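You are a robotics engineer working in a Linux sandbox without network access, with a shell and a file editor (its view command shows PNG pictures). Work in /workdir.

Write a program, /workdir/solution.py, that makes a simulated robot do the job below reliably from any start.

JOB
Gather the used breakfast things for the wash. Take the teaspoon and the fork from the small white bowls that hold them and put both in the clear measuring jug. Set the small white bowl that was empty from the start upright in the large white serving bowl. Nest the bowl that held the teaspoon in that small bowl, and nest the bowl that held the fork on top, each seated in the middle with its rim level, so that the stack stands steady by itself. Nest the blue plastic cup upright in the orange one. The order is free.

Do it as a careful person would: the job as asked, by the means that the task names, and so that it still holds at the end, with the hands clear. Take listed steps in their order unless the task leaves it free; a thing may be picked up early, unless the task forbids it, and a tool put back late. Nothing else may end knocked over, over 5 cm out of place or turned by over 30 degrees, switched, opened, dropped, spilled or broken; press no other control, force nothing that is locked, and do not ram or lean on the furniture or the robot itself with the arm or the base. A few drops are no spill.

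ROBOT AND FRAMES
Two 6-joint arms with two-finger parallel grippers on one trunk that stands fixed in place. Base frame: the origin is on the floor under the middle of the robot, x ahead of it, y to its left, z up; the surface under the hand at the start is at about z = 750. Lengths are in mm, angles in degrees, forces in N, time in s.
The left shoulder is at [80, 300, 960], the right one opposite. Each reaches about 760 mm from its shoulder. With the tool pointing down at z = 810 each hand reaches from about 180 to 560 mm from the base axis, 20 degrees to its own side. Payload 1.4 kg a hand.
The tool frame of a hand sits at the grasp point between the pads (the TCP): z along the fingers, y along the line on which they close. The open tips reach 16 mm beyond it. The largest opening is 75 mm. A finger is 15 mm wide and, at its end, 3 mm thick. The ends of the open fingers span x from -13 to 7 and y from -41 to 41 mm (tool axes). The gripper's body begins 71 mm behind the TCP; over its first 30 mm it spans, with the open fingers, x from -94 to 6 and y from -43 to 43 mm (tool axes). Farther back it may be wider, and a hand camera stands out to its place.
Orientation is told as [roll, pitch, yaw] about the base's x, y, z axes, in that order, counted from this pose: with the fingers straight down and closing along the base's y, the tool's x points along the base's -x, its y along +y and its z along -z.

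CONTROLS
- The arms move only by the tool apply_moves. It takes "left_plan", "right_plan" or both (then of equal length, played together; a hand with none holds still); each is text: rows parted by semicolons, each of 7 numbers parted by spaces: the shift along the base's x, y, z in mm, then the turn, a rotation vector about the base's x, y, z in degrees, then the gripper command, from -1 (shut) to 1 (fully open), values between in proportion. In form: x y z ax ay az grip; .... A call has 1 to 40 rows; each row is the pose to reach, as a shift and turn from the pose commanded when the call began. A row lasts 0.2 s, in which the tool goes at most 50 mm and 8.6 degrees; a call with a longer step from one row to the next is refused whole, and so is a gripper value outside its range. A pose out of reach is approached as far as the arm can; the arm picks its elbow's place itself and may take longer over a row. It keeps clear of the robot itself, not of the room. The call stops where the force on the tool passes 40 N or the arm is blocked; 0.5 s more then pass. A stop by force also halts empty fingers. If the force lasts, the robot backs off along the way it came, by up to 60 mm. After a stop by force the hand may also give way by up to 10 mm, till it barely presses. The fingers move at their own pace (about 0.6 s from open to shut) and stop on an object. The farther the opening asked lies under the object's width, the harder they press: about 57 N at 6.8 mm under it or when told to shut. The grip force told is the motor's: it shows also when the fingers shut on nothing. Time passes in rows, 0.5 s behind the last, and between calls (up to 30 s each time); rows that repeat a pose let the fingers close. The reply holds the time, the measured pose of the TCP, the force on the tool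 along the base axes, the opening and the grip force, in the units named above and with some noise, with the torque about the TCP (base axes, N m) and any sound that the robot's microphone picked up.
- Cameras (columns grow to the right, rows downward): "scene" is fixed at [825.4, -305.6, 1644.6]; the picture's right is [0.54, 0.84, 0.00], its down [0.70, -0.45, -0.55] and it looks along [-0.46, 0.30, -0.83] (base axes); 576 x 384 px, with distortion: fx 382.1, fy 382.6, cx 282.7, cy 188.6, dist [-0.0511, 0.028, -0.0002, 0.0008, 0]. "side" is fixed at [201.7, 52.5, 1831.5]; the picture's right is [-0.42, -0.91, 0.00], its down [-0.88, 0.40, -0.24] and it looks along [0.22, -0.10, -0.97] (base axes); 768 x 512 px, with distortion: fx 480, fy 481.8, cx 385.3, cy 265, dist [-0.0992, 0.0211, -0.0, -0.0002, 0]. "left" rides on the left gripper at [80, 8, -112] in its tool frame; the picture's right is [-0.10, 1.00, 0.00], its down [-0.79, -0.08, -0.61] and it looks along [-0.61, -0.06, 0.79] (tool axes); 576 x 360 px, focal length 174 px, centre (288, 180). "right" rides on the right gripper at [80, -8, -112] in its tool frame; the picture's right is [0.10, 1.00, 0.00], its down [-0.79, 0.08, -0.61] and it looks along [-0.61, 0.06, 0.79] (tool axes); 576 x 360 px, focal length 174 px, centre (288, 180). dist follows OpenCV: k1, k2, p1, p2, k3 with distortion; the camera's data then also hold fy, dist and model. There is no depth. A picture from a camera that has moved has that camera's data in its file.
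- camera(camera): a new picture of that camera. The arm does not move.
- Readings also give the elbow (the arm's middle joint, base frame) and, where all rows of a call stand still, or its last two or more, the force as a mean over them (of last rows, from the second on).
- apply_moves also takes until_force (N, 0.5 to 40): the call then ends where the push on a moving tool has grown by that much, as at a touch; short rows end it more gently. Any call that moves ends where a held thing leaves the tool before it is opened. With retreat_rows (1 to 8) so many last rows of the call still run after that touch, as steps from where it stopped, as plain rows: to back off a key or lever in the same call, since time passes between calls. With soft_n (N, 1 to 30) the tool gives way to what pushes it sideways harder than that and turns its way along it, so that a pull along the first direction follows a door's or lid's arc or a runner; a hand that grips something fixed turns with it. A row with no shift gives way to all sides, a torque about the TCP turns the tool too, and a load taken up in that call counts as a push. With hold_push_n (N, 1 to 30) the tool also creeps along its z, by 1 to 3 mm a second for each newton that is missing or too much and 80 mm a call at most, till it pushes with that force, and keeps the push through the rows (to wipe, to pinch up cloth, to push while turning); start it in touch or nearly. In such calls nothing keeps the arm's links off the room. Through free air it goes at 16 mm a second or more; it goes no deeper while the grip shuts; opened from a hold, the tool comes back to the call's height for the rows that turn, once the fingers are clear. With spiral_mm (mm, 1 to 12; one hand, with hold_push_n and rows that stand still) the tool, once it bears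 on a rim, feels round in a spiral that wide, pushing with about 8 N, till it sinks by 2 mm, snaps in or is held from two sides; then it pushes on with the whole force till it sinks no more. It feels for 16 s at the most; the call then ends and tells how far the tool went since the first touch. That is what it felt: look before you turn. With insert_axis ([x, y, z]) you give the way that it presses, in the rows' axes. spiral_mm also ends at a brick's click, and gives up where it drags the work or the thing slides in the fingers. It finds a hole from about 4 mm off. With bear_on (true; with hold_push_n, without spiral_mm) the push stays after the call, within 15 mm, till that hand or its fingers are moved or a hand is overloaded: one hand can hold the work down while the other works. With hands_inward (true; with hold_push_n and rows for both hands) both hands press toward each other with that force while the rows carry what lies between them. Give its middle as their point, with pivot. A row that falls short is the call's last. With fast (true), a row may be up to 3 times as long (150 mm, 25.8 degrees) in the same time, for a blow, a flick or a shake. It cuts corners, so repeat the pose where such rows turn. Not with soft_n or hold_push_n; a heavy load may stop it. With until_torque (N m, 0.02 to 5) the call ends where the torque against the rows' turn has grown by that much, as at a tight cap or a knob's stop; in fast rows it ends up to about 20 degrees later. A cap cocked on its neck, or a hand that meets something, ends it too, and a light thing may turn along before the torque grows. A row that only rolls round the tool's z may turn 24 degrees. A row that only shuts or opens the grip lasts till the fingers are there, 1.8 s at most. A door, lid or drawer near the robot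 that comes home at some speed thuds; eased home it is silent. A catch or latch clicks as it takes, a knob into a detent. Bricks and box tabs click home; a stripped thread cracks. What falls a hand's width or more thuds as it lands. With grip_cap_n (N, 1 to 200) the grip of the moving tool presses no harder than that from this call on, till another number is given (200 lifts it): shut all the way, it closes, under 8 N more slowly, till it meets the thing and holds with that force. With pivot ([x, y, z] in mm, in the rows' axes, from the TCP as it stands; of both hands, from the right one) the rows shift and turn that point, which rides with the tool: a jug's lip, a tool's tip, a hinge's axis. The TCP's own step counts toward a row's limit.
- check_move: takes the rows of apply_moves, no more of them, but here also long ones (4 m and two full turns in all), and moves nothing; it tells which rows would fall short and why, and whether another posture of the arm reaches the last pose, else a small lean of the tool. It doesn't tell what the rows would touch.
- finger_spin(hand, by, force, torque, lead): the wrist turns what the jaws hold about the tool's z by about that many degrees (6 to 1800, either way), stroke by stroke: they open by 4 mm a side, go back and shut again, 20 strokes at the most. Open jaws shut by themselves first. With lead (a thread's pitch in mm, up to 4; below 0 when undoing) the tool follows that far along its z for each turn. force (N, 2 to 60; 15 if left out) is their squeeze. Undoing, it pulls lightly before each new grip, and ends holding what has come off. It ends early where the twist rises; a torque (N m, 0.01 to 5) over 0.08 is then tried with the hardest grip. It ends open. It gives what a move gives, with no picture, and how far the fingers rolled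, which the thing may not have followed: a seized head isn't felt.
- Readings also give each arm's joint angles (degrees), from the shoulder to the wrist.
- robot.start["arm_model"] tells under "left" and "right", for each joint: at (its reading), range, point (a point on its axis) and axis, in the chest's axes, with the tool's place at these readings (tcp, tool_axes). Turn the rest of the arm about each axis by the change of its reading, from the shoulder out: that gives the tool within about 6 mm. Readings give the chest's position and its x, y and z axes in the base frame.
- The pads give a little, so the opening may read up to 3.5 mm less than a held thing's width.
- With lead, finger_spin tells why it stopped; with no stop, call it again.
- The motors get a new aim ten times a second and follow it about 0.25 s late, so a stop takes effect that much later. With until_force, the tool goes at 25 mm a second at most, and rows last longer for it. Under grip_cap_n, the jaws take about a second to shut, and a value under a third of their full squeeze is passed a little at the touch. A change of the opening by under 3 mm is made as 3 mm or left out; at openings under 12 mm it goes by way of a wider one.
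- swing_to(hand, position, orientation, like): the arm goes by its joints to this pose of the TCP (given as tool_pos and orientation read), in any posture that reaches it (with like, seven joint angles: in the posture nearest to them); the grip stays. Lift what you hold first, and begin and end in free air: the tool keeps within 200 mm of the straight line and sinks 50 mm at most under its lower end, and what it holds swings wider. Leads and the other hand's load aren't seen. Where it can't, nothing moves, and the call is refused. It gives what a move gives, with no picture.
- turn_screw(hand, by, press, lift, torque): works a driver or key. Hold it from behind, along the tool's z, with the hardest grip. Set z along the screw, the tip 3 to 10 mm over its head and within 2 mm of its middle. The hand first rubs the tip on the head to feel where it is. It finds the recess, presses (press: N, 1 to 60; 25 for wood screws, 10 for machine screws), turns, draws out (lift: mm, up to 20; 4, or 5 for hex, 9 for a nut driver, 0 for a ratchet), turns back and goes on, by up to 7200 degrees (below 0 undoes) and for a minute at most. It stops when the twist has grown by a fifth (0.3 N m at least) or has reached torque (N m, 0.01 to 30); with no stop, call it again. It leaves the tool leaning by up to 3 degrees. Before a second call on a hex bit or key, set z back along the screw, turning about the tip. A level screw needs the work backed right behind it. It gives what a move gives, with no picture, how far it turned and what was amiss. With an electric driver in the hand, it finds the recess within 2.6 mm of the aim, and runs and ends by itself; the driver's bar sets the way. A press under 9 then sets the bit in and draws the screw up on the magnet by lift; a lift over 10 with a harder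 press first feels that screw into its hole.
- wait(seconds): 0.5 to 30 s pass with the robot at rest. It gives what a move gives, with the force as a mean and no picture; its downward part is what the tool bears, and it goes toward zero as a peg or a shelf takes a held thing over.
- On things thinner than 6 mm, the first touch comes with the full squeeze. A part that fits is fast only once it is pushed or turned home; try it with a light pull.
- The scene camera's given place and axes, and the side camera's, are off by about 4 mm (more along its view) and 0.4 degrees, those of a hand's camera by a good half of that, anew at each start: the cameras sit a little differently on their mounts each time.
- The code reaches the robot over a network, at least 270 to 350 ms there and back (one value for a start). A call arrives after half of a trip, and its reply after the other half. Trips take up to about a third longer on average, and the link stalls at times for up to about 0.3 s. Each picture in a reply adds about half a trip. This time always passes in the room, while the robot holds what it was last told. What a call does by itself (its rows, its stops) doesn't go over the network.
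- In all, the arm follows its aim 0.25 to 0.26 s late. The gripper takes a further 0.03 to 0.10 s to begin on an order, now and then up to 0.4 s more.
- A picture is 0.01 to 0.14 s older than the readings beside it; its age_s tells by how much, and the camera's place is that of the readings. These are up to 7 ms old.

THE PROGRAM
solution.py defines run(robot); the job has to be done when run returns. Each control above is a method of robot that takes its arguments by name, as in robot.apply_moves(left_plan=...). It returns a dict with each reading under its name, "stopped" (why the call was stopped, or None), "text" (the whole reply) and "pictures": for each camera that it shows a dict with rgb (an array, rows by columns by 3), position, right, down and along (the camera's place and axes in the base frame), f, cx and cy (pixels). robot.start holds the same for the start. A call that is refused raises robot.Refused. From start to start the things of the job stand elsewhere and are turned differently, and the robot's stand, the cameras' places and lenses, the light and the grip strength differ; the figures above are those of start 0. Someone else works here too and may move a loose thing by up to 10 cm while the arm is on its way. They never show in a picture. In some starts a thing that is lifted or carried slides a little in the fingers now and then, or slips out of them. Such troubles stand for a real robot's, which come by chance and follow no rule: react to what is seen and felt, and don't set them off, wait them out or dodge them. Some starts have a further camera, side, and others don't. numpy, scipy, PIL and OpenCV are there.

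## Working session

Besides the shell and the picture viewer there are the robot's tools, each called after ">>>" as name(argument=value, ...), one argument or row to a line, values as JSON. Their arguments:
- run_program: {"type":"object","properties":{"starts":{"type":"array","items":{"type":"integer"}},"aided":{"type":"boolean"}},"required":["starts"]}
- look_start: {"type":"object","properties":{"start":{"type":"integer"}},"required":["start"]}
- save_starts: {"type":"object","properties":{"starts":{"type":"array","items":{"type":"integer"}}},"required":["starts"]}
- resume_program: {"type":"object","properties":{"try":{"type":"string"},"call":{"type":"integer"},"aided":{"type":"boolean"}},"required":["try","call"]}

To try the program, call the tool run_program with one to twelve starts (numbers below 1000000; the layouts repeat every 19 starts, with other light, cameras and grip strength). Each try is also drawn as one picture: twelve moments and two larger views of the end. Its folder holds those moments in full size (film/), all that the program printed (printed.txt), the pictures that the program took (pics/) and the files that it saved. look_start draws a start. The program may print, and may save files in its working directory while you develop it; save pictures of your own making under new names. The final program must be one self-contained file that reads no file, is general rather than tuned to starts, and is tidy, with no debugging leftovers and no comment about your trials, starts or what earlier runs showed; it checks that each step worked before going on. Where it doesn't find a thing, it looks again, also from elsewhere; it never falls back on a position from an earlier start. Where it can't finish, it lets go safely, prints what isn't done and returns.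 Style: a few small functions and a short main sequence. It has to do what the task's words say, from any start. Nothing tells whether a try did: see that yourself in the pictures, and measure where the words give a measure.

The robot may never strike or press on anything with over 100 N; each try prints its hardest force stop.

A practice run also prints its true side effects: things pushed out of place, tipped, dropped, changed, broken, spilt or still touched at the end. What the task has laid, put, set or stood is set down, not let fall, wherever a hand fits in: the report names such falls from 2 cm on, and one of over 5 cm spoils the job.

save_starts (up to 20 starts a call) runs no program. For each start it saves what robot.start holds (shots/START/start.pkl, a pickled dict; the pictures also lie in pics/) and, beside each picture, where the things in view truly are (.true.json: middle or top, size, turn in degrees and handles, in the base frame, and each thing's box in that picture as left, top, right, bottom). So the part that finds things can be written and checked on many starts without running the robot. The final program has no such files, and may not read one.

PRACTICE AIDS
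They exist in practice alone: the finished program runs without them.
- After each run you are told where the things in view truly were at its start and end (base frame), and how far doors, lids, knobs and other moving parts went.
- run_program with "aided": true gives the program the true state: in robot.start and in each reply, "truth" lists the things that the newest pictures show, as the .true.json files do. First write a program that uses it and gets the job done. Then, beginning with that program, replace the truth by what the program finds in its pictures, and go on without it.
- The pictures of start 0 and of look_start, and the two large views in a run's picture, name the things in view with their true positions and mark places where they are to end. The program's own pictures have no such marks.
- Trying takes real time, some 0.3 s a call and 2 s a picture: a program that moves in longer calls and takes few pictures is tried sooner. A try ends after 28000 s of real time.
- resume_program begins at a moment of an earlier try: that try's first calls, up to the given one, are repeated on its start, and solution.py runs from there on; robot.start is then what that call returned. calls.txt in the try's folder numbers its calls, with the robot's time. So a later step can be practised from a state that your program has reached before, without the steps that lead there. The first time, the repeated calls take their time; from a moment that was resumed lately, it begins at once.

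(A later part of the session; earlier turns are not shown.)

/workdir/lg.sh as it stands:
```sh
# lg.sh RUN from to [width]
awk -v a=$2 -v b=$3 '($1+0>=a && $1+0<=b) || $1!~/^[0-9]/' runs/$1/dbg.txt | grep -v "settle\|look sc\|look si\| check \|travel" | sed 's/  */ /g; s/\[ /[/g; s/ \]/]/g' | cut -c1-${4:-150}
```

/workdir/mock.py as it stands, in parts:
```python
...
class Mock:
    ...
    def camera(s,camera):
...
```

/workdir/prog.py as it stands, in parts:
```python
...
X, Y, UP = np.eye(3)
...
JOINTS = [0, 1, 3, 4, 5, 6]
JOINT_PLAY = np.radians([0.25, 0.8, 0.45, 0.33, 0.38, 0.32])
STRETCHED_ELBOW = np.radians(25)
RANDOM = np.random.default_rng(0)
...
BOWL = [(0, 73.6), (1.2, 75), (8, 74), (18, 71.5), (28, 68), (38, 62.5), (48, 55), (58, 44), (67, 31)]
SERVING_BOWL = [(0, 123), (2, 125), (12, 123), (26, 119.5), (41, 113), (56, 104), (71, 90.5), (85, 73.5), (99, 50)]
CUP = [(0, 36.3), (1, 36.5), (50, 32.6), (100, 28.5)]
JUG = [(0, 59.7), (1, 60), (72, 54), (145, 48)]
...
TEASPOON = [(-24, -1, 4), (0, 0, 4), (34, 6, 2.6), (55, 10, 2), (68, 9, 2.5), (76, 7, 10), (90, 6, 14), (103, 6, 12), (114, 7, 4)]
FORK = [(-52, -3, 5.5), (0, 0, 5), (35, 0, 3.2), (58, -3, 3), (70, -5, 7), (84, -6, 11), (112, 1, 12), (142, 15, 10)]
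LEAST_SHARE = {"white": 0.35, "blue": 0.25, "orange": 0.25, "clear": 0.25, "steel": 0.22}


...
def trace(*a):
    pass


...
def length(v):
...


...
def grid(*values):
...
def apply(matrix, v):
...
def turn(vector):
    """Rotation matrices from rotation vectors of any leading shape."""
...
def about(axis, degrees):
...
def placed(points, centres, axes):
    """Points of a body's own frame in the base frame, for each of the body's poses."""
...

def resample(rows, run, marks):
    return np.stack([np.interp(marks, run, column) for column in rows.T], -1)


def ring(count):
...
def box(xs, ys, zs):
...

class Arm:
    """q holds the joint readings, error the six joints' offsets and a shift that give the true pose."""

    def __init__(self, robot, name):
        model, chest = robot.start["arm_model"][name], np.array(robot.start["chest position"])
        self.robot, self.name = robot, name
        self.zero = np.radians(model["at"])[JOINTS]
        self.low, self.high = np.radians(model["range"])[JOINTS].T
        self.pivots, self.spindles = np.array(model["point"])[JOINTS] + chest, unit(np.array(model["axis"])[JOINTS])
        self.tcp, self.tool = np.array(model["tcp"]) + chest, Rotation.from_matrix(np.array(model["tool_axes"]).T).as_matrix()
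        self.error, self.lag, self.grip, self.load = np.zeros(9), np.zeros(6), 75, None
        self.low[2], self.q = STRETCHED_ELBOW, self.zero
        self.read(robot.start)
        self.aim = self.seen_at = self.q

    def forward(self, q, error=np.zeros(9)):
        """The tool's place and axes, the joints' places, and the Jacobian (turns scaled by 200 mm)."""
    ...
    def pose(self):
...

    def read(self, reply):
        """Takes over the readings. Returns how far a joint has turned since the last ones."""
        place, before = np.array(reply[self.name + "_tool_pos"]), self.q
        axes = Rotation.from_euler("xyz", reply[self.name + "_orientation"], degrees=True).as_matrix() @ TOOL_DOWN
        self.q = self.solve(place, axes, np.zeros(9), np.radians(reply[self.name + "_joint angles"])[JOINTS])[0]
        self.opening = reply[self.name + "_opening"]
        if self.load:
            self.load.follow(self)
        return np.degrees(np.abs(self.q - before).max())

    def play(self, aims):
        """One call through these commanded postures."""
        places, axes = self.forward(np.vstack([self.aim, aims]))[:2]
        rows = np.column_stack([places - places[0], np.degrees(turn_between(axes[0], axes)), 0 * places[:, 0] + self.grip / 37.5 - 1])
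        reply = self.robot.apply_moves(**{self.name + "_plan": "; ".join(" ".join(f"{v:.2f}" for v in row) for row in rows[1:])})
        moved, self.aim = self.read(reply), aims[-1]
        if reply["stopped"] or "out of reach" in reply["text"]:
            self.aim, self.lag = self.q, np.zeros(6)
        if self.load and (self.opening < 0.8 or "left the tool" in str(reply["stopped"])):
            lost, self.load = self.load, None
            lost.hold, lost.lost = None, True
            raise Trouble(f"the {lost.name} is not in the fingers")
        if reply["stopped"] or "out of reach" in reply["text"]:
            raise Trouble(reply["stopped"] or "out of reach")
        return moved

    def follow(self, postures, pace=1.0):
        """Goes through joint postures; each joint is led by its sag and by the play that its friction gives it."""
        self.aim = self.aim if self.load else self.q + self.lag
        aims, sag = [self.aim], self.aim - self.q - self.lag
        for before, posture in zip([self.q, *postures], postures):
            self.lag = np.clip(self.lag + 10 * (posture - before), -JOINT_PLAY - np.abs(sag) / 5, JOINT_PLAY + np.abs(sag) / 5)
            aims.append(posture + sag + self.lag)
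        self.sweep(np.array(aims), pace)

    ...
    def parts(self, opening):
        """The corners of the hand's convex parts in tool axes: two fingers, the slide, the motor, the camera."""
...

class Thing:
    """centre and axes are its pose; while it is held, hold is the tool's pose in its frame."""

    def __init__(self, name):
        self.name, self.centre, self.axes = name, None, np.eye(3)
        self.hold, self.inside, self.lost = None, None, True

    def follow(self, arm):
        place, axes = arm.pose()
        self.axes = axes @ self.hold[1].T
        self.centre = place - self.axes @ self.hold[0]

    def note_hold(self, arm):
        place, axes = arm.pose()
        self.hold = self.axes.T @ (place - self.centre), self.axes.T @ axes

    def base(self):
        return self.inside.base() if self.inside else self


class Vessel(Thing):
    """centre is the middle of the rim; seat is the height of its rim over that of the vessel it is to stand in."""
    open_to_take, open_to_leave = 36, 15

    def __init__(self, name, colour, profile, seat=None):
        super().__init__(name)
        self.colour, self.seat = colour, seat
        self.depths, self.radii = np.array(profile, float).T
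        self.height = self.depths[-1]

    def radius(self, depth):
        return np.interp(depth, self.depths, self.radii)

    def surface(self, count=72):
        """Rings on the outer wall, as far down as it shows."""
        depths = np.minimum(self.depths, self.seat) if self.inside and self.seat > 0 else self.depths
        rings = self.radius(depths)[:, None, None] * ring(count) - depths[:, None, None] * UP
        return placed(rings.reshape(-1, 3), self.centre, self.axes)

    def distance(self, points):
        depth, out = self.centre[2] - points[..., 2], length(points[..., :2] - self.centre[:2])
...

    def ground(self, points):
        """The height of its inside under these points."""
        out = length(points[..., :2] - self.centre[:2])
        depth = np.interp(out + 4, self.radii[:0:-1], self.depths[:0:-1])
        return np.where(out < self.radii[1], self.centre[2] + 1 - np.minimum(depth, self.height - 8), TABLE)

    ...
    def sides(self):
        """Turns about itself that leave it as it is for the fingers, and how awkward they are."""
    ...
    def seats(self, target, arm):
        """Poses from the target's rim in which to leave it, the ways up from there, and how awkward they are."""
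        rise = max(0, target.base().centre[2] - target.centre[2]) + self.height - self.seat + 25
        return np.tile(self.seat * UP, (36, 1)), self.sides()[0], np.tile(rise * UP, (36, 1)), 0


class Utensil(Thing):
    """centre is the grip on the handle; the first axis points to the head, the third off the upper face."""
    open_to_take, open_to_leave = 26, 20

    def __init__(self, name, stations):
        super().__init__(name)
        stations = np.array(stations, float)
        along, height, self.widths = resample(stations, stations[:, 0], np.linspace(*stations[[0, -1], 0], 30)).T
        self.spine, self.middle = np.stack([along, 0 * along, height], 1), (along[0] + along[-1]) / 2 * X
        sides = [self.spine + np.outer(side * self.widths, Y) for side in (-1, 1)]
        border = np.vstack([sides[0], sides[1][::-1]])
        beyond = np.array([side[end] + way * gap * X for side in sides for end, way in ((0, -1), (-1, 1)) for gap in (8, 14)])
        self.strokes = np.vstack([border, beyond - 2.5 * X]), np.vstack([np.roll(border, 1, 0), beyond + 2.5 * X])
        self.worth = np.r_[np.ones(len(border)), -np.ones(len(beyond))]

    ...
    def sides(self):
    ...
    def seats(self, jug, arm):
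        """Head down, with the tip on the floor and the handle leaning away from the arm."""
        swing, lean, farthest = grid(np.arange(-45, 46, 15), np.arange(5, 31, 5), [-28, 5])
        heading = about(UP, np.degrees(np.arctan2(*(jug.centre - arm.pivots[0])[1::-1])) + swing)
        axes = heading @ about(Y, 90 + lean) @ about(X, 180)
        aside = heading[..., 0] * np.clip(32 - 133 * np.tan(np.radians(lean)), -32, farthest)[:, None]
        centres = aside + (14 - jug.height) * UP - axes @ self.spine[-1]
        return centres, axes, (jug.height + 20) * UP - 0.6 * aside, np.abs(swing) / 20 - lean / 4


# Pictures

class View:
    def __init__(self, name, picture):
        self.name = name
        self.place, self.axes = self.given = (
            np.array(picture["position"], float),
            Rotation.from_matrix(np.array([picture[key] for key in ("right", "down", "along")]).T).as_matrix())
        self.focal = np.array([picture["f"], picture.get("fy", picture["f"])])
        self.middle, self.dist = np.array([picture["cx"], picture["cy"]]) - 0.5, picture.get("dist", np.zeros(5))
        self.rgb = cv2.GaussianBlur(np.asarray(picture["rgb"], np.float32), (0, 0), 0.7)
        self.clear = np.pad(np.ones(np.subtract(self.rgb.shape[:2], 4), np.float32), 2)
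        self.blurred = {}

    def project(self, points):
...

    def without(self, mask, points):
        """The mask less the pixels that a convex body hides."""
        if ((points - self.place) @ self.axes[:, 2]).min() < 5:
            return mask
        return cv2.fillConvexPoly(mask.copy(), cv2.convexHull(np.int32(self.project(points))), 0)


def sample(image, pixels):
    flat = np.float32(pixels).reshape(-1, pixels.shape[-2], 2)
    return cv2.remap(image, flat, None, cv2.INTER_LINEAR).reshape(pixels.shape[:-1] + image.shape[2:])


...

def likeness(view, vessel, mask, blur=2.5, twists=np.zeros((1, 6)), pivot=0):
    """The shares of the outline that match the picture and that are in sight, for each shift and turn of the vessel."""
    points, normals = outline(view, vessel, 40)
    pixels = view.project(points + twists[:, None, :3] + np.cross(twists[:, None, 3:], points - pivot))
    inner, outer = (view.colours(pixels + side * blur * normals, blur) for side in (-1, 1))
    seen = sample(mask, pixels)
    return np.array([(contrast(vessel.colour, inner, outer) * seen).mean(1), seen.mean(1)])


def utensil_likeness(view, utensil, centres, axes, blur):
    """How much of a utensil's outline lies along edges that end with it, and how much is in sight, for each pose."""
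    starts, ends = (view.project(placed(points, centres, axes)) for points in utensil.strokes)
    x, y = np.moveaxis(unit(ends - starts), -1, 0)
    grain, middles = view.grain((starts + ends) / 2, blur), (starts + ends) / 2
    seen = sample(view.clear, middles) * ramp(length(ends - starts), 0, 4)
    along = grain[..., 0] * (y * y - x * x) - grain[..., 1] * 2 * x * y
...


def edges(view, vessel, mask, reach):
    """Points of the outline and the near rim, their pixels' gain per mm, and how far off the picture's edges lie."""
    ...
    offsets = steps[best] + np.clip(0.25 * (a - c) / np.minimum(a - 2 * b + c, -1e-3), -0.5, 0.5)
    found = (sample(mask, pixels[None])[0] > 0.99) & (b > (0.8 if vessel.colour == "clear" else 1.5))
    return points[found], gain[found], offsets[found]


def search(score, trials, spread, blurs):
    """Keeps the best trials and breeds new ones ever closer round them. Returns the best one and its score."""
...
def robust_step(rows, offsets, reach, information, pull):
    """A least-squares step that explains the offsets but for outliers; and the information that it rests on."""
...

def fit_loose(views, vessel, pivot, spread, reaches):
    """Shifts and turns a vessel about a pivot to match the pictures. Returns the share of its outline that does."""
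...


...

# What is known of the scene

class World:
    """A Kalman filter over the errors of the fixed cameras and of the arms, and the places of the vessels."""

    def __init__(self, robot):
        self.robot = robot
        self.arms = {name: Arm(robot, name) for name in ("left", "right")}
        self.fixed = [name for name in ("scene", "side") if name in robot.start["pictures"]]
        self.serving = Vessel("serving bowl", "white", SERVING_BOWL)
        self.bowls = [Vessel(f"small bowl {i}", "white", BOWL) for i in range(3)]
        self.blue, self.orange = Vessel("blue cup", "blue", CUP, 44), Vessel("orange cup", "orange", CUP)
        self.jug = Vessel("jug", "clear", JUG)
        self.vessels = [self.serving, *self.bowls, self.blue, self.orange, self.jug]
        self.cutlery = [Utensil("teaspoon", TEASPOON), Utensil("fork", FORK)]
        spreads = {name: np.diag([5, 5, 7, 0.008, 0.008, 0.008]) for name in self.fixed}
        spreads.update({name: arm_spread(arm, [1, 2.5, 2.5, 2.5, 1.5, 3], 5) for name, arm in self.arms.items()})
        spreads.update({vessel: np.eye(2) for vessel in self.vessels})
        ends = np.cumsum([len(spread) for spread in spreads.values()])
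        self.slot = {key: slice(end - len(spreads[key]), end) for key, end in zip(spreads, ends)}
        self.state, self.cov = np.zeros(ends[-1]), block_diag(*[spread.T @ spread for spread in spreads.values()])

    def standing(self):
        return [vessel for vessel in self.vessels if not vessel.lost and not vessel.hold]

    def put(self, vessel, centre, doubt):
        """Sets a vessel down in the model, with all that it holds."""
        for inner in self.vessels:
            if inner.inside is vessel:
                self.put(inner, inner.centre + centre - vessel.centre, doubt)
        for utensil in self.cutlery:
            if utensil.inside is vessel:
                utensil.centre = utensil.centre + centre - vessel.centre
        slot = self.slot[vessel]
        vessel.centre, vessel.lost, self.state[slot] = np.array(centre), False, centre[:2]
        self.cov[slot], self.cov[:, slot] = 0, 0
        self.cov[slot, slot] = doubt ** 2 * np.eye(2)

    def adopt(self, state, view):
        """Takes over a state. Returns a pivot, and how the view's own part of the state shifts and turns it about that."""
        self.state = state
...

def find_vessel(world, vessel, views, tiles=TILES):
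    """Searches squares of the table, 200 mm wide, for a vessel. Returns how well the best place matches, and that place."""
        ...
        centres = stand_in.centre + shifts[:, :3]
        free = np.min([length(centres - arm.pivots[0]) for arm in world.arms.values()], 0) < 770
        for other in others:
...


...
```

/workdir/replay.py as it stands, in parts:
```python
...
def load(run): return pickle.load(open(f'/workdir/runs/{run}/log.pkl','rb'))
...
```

View /workdir/viz/a.png

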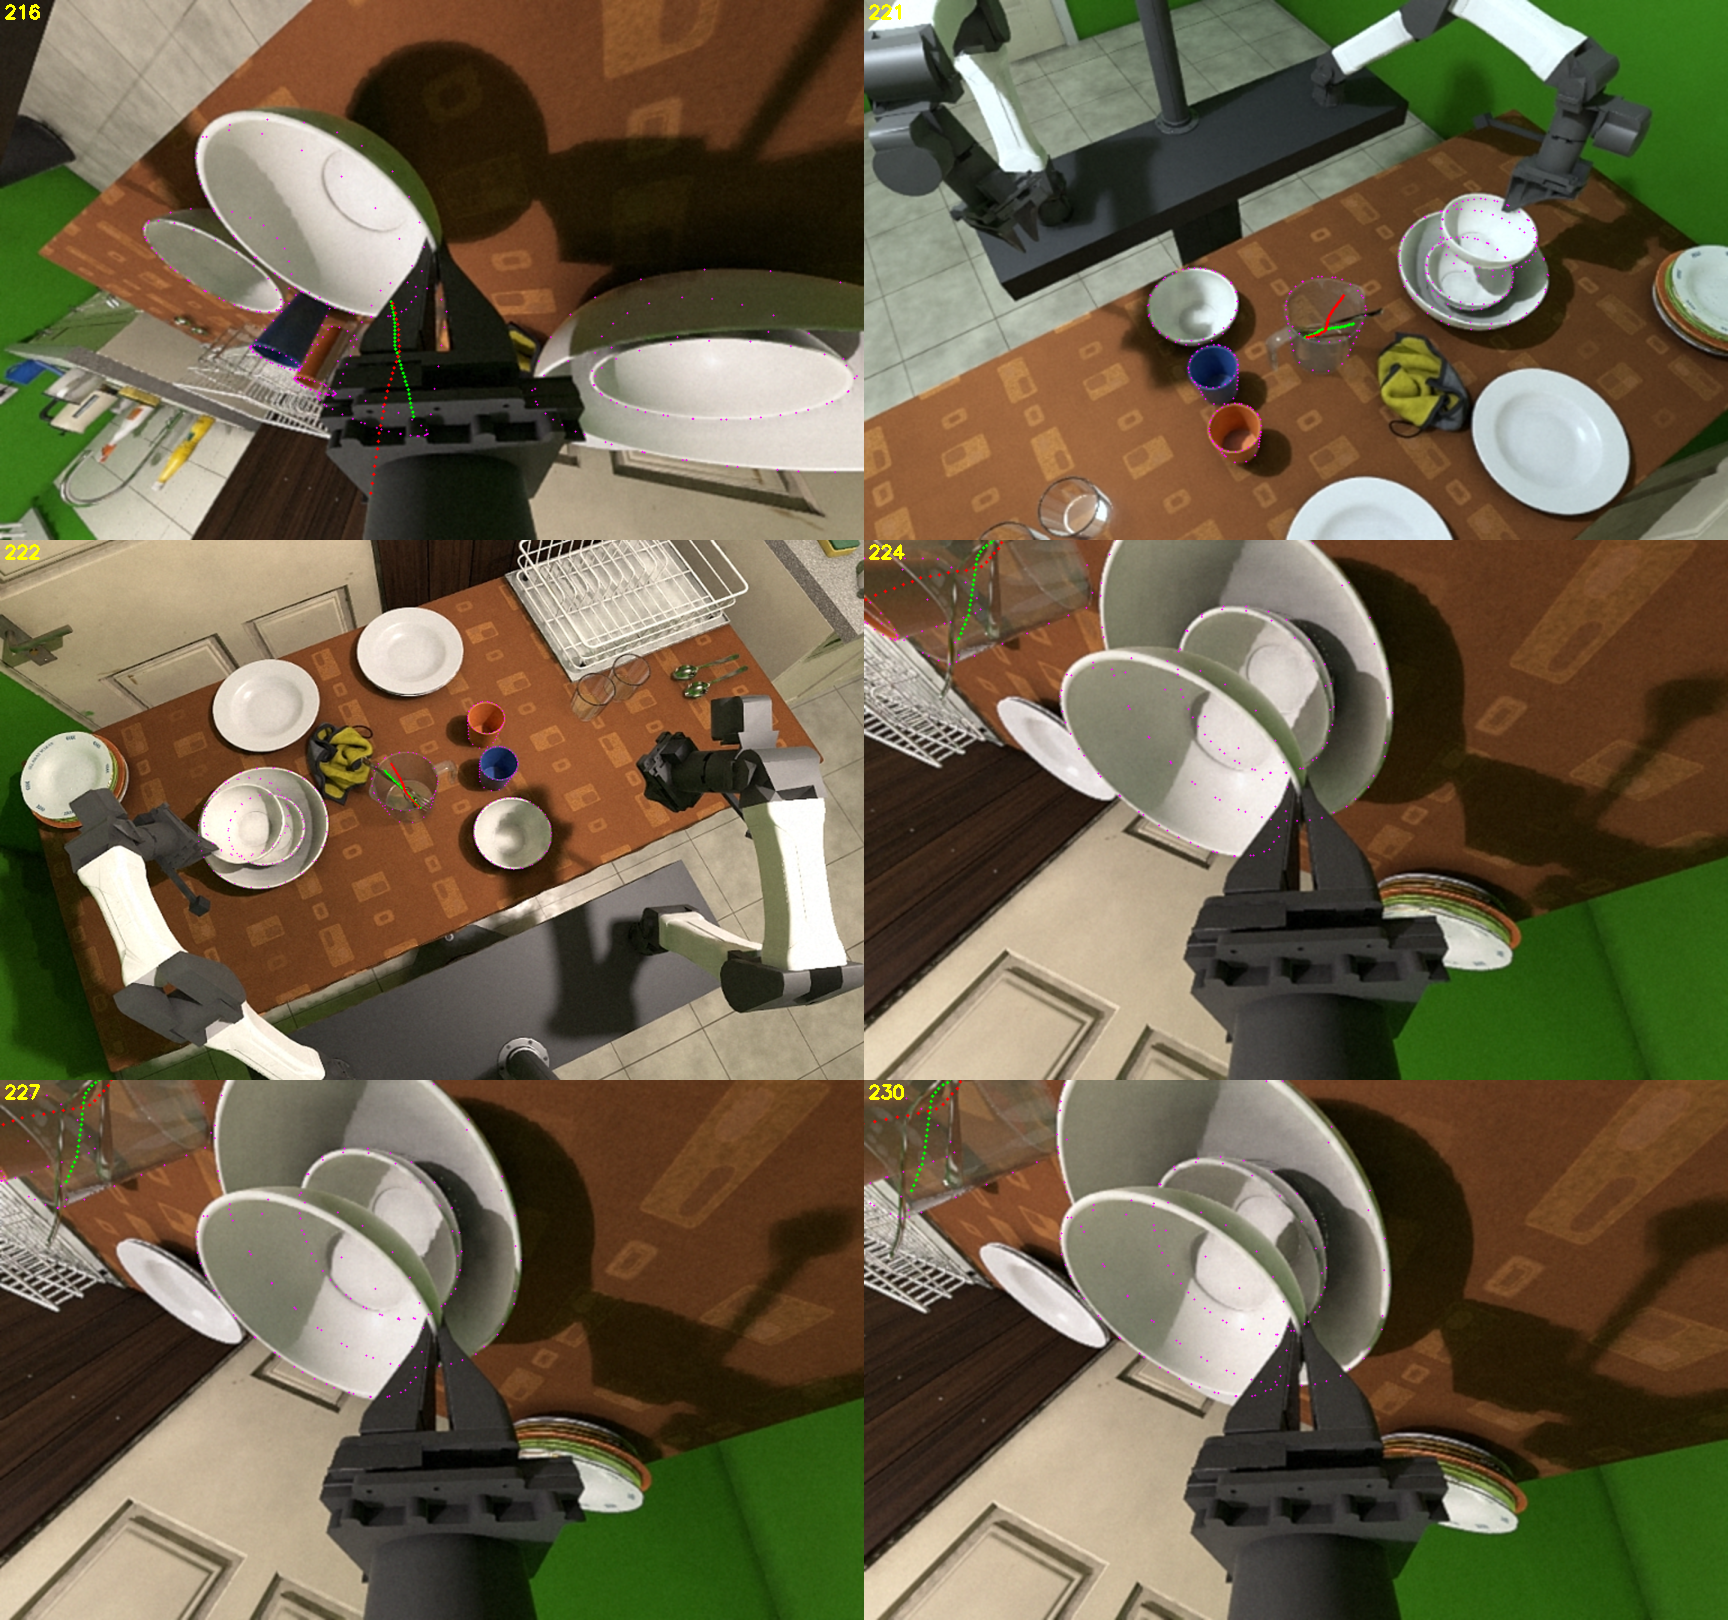

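```bash
cd /workdir; cp prog.py prog_v3.py
python3 - <<'E'
s=open('prog.py').read()
def cut(a,b,new):
    global s
    i=s.index(a); j=s.index(b,i) if b else len(s); s=s[:i]+new+s[j:]
def rep(a,b):
    global s
    assert s.count(a)==1,(a,s.count(a)); s=s.replace(a,b)
rep("STRETCHED_ELBOW = np.radians(25)","STRETCHED_ELBOW = np.radians(34)")
rep('''LEAST_SHARE = {"white": 0.35, "blue": 0.25, "orange": 0.25, "clear": 0.25, "steel": 0.22}
''','''LEAST_SHARE = {"white": 0.35, "blue": 0.25, "orange": 0.25, "clear": 0.25, "steel": 0.25}
# How far a vessel's pose may be off: shifts in mm and turns in radians, in its own axes.
ON_TABLE = np.array([6, 6, 0.2, 0.002, 0.002, 0.002])
ANYHOW = np.array([4, 4, 4, 0.06, 0.06, 0.06])
''')
rep('''def resample(rows''','''def moved(twists, lever):
    """Shifts and turns as they act on a point at the end of that lever."""
    return np.hstack([twists[:, :3] + np.cross(twists[:, 3:], lever), twists[:, 3:]])


def resample(rows''')
rep('''# Arms

class Arm:''','''# What carries the cameras

class Stand:
    """error holds the shift and the turn that give a fixed camera's true pose."""

    def __init__(self, name, picture):
        self.name, self.place, self.error = name, np.array(picture["position"]), np.zeros(6)

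    def correct(self, place, axes):
        return place + self.error[:3], turn(self.error[3:]) @ axes

    def twists(self, point):
        return moved(np.eye(6), point - self.place)


class Arm:''')
rep('''np.radians(model["range"])[JOINTS].T''','''np.radians(np.add(model["range"], [2, -2]))[JOINTS].T''')
rep('''    def read(self, reply):''','''    def correct(self, place, axes):
        """The true pose of what rides on the hand, from the pose that is read."""
        (read, read_axes, *_), (true, true_axes) = self.forward(self.q), self.pose()
        return true + true_axes @ read_axes.T @ (place - read), true_axes @ read_axes.T @ axes

    def twists(self, point):
        """How each part of the error shifts and turns what rides on the hand."""
        place, _, _, jacobian = self.forward(self.q, self.error)
        return moved(np.vstack([jacobian / np.repeat([1, 200], 3), np.eye(3, 6)]), point - place)

    def doubt(self, degrees, shift):
        """The covariance of joint offsets that leave the tool's place as it is, and of shifts."""
        offsets = np.radians(degrees)[:, None] * np.hstack([np.eye(6), -self.forward(self.q)[3][:, :3]])
        return offsets.T @ offsets + np.diag([0] * 6 + [shift ** 2] * 3)

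    def read(self, reply):''')
rep('''            self.load.follow(self)
        return np.degrees''','''            self.load.follow()
        return np.degrees''')
rep('''            lost, self.load = self.load, None
            lost.hold, lost.lost = None, True
''','''            lost = self.load
            lost.lay(lost.centre, lost.axes)
            lost.lost, lost.inside = True, None
''')
rep('''            aims.append(posture + sag + self.lag)
''','''            aims.append(np.clip(posture + sag + self.lag, self.low - 0.02, self.high + 0.02))
''')
cut('class Thing:','    def ground(self','''class Thing:
    """centre and axes are its pose: the one it was laid in, carried along by the arm that holds it, plus its error."""

    def __init__(self, name):
        self.name, self.arm, self.inside = name, None, None
        self.lay(np.zeros(3), np.eye(3))
        self.lost = True

    def frame(self):
        return self.arm.pose() if self.arm else (np.zeros(3), np.eye(3))

    def lay(self, centre, axes, arm=None):
        if self.arm:
            self.arm.load = None
        if arm:
            arm.load = self
        self.arm, self.error, self.lost = arm, np.zeros(6), False
        origin, frame = self.frame()
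        self.laid = frame.T @ (centre - origin), frame.T @ axes
        self.follow()

    def follow(self):
        origin, frame = self.frame()
        self.centre = origin + frame @ (self.laid[0] + self.laid[1] @ self.error[:3])
        self.axes = frame @ self.laid[1] @ turn(self.error[3:])

    def hold(self):
        """The tool's pose in the thing's own frame."""
        place, axes = self.frame()
        return self.axes.T @ (place - self.centre), self.axes.T @ axes

    def containers(self):
        return [self.inside, *self.inside.containers()] if self.inside else []


class Vessel(Thing):
    """centre is the middle of the rim; seat is the height of its rim over that of the vessel it is to stand in."""
    open_to_take, open_to_leave = 36, 15

    def __init__(self, name, colour, profile, seat=None):
        super().__init__(name)
        self.colour, self.seat = colour, seat
        self.depths, self.radii = np.array(profile, float).T
        self.height = self.depths[-1]

    def radius(self, depth):
        return np.interp(depth, self.depths, self.radii)

    def surface(self, count=72):
        """Rings on the outer wall."""
        rings = self.radii[:, None, None] * ring(count) - self.depths[:, None, None] * UP
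        return placed(rings.reshape(-1, 3), self.centre, self.axes)

    def twists(self, point):
        return moved(block_diag(self.axes.T, self.axes.T), point - self.centre)

    def distance(self, points):
        own = (points - self.centre) @ self.axes
        depth, out = -own[..., 2], length(own[..., :2])
        wall = np.maximum(-depth, np.abs(out - self.radius(depth) + 2) - 2)
        handle = np.maximum(8 - depth, np.abs(out - 80) - 22) + 3
        return np.minimum(wall, handle) if self.colour == "clear" else wall

''')
rep("np.interp(out + 4, self.radii","np.interp(out + 5, self.radii")
rep("rise = max(0, target.base().centre[2] - target.centre[2]) + self.height - self.seat + 25",
    "rise = max(v.centre[2] for v in [target, *target.containers()]) - target.centre[2] + self.height - self.seat + 25")
rep('''        return np.tile(self.seat * UP, (36, 1)), self.sides()[0], np.tile(rise * UP, (36, 1)), 0
''','''        return np.tile(self.seat * UP, (36, 1)), self.sides()[0], np.tile(rise * UP, (36, 1)), 0

    def seated(self, target):
        """Whether it stands upright in the middle of the target, all the way down."""
        offset = self.centre - target.centre
        play = 6 if self.seat > 0 else 14
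        return length(offset[:2]) < play and abs(offset[2] - self.seat) < 5 and length(self.axes[:2, 2]) < np.radians(3.5)
''')
rep('''        self.worth = np''','''        self.margin = np.vstack([border + 5 * step for step in np.vstack([np.eye(3), -np.eye(3)])])
        self.worth = np''')
cut('''        swing, lean, farthest = grid(''','# Pictures','''        swing, lean, farthest, side = grid(np.arange(-45, 46, 15), np.arange(5, 31, 5), [-26, 5], [-20, 0, 20])
        heading = about(UP, np.degrees(np.arctan2(*(jug.centre - arm.pivots[0])[1::-1])) + swing)
        axes = heading @ about(Y, 90 + lean) @ about(X, 180)
        tips = apply(heading, np.c_[np.clip(32 - 133 * np.tan(np.radians(lean)), -30 + np.abs(side) / 3, farthest), side, 0 * side])
        centres = tips + (16 - jug.height) * UP - axes @ self.spine[-1]
        return centres, axes, (jug.height + 15) * UP - 0.3 * tips, np.abs(swing) / 20 - lean / 4 + np.abs(side) / 5

    def seated(self, jug):
        return self.inside is jug


''')
rep('''    def __init__(self, name, picture):
        self.name = name
        self.place, self.axes = self.given''','''    def __init__(self, mount, picture):
        self.mount = mount
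        self.place, self.axes = self.given''')
cut('    def without(self, mask','def sample(','''    def cover(self, points):
        """The pixels that a convex body covers."""
        image = np.zeros_like(self.clear)
        if ((points - self.place) @ self.axes[:, 2]).min() > 5:
            cv2.fillConvexPoly(image, cv2.convexHull(np.int32(self.project(points) + 0.5)), 1)
        return image


''')
rep('''twists=np.zeros((1, 6)), pivot=0):''','''twists=np.zeros((1, 6))):''')
rep('''points - pivot))
    inner''','''points - vessel.centre))
    inner''')
rep("def utensil_likeness(view, utensil, centres, axes, blur):","def utensil_likeness(view, utensil, mask, blur, centres, axes):")
rep("seen = sample(view.clear, middles)","seen = sample(mask, middles)")
rep('''    found = (sample(mask, pixels[None])[0] > 0.99) & (b > (0.8 if vessel.colour == "clear" else 1.5))
    return points[found], gain[found], offsets[found]
''','''    seen = sample(mask, pixels[None])[0] > 0.99
    return points[seen], gain[seen], np.where(b > (0.8 if vessel.colour == "clear" else 1.5), offsets, 1000)[seen]
''')
cut('def fit_loose(','def find_vessel(','''# What is known of the scene

class World:
    """A Kalman filter over the errors of the fixed cameras, of the arms and of the vessels' poses."""

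    def __init__(self, robot):
        self.robot = robot
        self.arms = [Arm(robot, name) for name in ("left", "right")]
        self.stands = [Stand(name, picture) for name, picture in robot.start["pictures"].items() if name in ("scene", "side")]
        self.serving = Vessel("serving bowl", "white", SERVING_BOWL)
        self.bowls = [Vessel("small bowl", "white", BOWL) for _ in range(3)]
        self.blue, self.orange = Vessel("blue cup", "blue", CUP, 44), Vessel("orange cup", "orange", CUP)
        self.jug = Vessel("jug", "clear", JUG)
        self.vessels = [self.serving, *self.bowls, self.blue, self.orange, self.jug]
        self.cutlery = [Utensil("teaspoon", TEASPOON), Utensil("fork", FORK)]
        doubts = {stand: np.diag([5, 5, 7, 0.008, 0.008, 0.008]) ** 2 for stand in self.stands}
        doubts.update({arm: arm.doubt([1, 2.5, 2.5, 2.5, 1.5, 3], 5) for arm in self.arms})
        doubts.update({vessel: np.diag(ON_TABLE ** 2) for vessel in self.vessels})
        ends = np.cumsum([len(doubt) for doubt in doubts.values()])
        self.slot = {part: slice(end - len(doubts[part]), end) for part, end in zip(doubts, ends)}
        self.cov = block_diag(*doubts.values())

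    def standing(self):
        return [vessel for vessel in self.vessels if not vessel.lost and not vessel.arm]

    def lay(self, thing, centre, axes, doubt, arm=None):
        thing.lay(centre, axes, arm)
        if thing in self.slot:
            slot = self.slot[thing]
            self.cov[slot], self.cov[:, slot] = 0, 0
            self.cov[slot, slot] = np.diag(doubt ** 2)

    def state(self):
        return np.concatenate([part.error for part in self.slot])

    def adopt(self, state, views):
        for part, slot in self.slot.items():
            part.error = state[slot]
        for thing in self.vessels + self.cutlery:
            thing.follow()
        for view in views:
            view.place, view.axes = view.mount.correct(*view.given)

    def motion(self, view, vessel):
        """How each part of the state shifts and turns a vessel, as seen from the view."""
        rows = np.zeros((len(self.cov), 6))
        for part, sign in ((vessel, 1), (vessel.arm, 1), (view.mount, -1)):
            if part:
                rows[self.slot[part]] += sign * part.twists(vessel.centre)
        return rows

    def picture(self, mount):
        """A new picture, with the robot masked out."""
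        view = View(mount, self.robot.camera(camera=mount.name)["pictures"][mount.name])
        view.place, view.axes = mount.correct(*view.given)
        for arm in self.arms:
            place, axes, pivots, _ = arm.forward(arm.q, arm.error)
            bodies = [placed(part + np.sign(part - part.mean(0)) * (2 if arm is mount else 8), place, axes) for part in arm.parts(arm.opening)[:4]]
            bodies += [np.vstack([end + box(*[(-35, 35)] * 3) for end in link]) for link in zip(pivots[1:], pivots[2:]) if arm is not mount]
            for body in bodies:
                view.clear *= 1 - view.cover(body)
        return view

    def masks(self, view):
        """For each vessel, the pixels where no other one hides it."""
        def remoteness(vessel):
            return 0 if vessel.arm else remoteness(vessel.inside) - 0.1 if vessel.inside else length(vessel.centre - view.place)
        free, masks = view.clear, {}
        for vessel in sorted((v for v in self.vessels if not v.lost), key=remoteness):
            masks[vessel] = free
            for container in vessel.containers():
                masks[vessel] = masks[vessel] * (1 - view.cover(container.surface()) + view.cover(container.surface()[:144]))
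            free = free if vessel.colour == "clear" else free - masks[vessel] * view.cover(vessel.surface())
        return masks

    def refine(self, views, state, prior):
        """Fits a state to the pictures' edges. Returns how many lie on the outlines, the state and its covariance."""
        information = np.linalg.inv(self.cov)
        self.adopt(state, views)
        masks = [self.masks(view) for view in views]
        for reach in (5, 3.5, 2.5, 1.5, 1.5):
            rows, offsets = [np.zeros((0, len(state)))], [np.zeros(0)]
            for view, mask in zip(views, masks):
                for vessel in mask:
                    points, gain, offset = edges(view, vessel, mask[vessel], reach)
                    rows.append(np.hstack([gain, np.cross(points - vessel.centre, gain)]) @ self.motion(view, vessel).T)
                    offsets.append(offset)
                    view.fit[vessel] = np.array([(np.abs(offset) < 0.8).sum(), len(offset)]) / 120
            step, total = robust_step(np.vstack(rows), np.concatenate(offsets), reach, information, prior - state)
            state = state + step
            self.adopt(state, views)
        return sum(fit[0] for view in views for fit in view.fit.values()), state, np.linalg.inv(total)

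    def seek(self, views, part, vessels, spread):
        """The state with one part's error changed so that these vessels match the pictures' colours best."""
        state, slot = self.state(), self.slot[part]
        pairs = [(view, v, mask, spread @ self.motion(view, v)[slot]) for view in views for v, mask in self.masks(view).items() if v in vessels]

        def score(trials, blur):
            return sum(likeness(view, v, mask, blur, trials @ twists)[0] for view, v, mask, twists in pairs) - 0.005 * length(trials) ** 2
        state[slot] += search(score, 1.4 * RANDOM.normal(size=(900, len(spread))), 0.5 * np.eye(len(spread)), (9, 6, 4, 2.5))[0] @ spread
        return state

    def age(self):
        """Lets the doubts grow, the more the farther an arm has moved."""
        for arm in self.arms:
            far, arm.seen_at = min(1, np.abs(arm.q - arm.seen_at).max() / 0.7), arm.q
            self.cov[self.slot[arm], self.slot[arm]] += arm.doubt(np.full(6, 0.2 + 0.4 * far), 0.7 + 2 * far)
        for vessel in self.vessels:
            doubt = ANYHOW / 3 if vessel.arm else ANYHOW / 6 if vessel.inside else ON_TABLE / 7
            self.cov[self.slot[vessel], self.slot[vessel]] += np.diag(doubt ** 2)

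    def align(self, views):
        """Corrects the state by the pictures that match it."""
        self.age()
        prior, landmarks = self.state(), [v for v in self.standing() if v.colour != "clear"]
        best = self.refine(views, prior, prior)
        searches = [([view], view.mount, landmarks, np.linalg.cholesky(self.cov[(self.slot[view.mount],) * 2]).T)
                    for view in views if view.share(landmarks) < 0.8]
        searches += [(views, v, [v], np.diag(ANYHOW)) for v in self.vessels if not v.lost and np.diag(self.cov)[self.slot[v]][3] > 3e-4]
        for arguments in searches:
            best = max(best, self.refine(views, self.seek(*arguments), prior), key=lambda result: result[0])
            self.adopt(best[1], views)
        self.refine(views, best[1], prior)
        for view in views:
            view.good = view.share(landmarks) > 0.45
        self.cov = self.refine([view for view in views if view.good], best[1], prior)[2]
        self.adopt(self.state(), views)
        return views

    def look(self, *mounts):
        return self.align([self.picture(mount) for mount in mounts])

    def shows(self, views, vessel):
        """Whether the pictures leave no doubt that a vessel is where it is thought to be."""
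        matched, seen = sum(likeness(view, vessel, self.masks(view)[vessel])[:, 0] for view in views)
        trace("shows", vessel.name, matched / (seen + 1e-9), seen, np.mean([view.share([vessel]) for view in views]))
        return seen < 0.25 or matched > 0.25 * seen

    def gaps(self, points, ignore=None):
        """How near each set of points comes to each thing of the job."""
        things = self.standing() + [u for u in self.cutlery if not u.lost and not u.arm and u is not ignore]
        return np.array([thing.distance(points).min(-1) for thing in things] or [np.full(points.shape[:-2], np.inf)])


''')
rep("        self.blurred = {}\n","        self.blurred, self.fit, self.good = {}, {}, True\n")
rep('''    def cover(self, points):''','''    def share(self, vessels):
        """How much of these vessels' outlines lay on edges in the last fit."""
        on, seen = sum((self.fit.get(vessel, 0) for vessel in vessels), np.array([0.01, 0.02]))
        return on / seen

    def cover(self, points):''')
s=s.replace("world.arms.values()","world.arms")
open('prog.py','w').write(s)
E
grep -n "def find_vessel" prog.py
```

```text
687:def find_vessel(world, vessel, views, tiles=TILES):
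```

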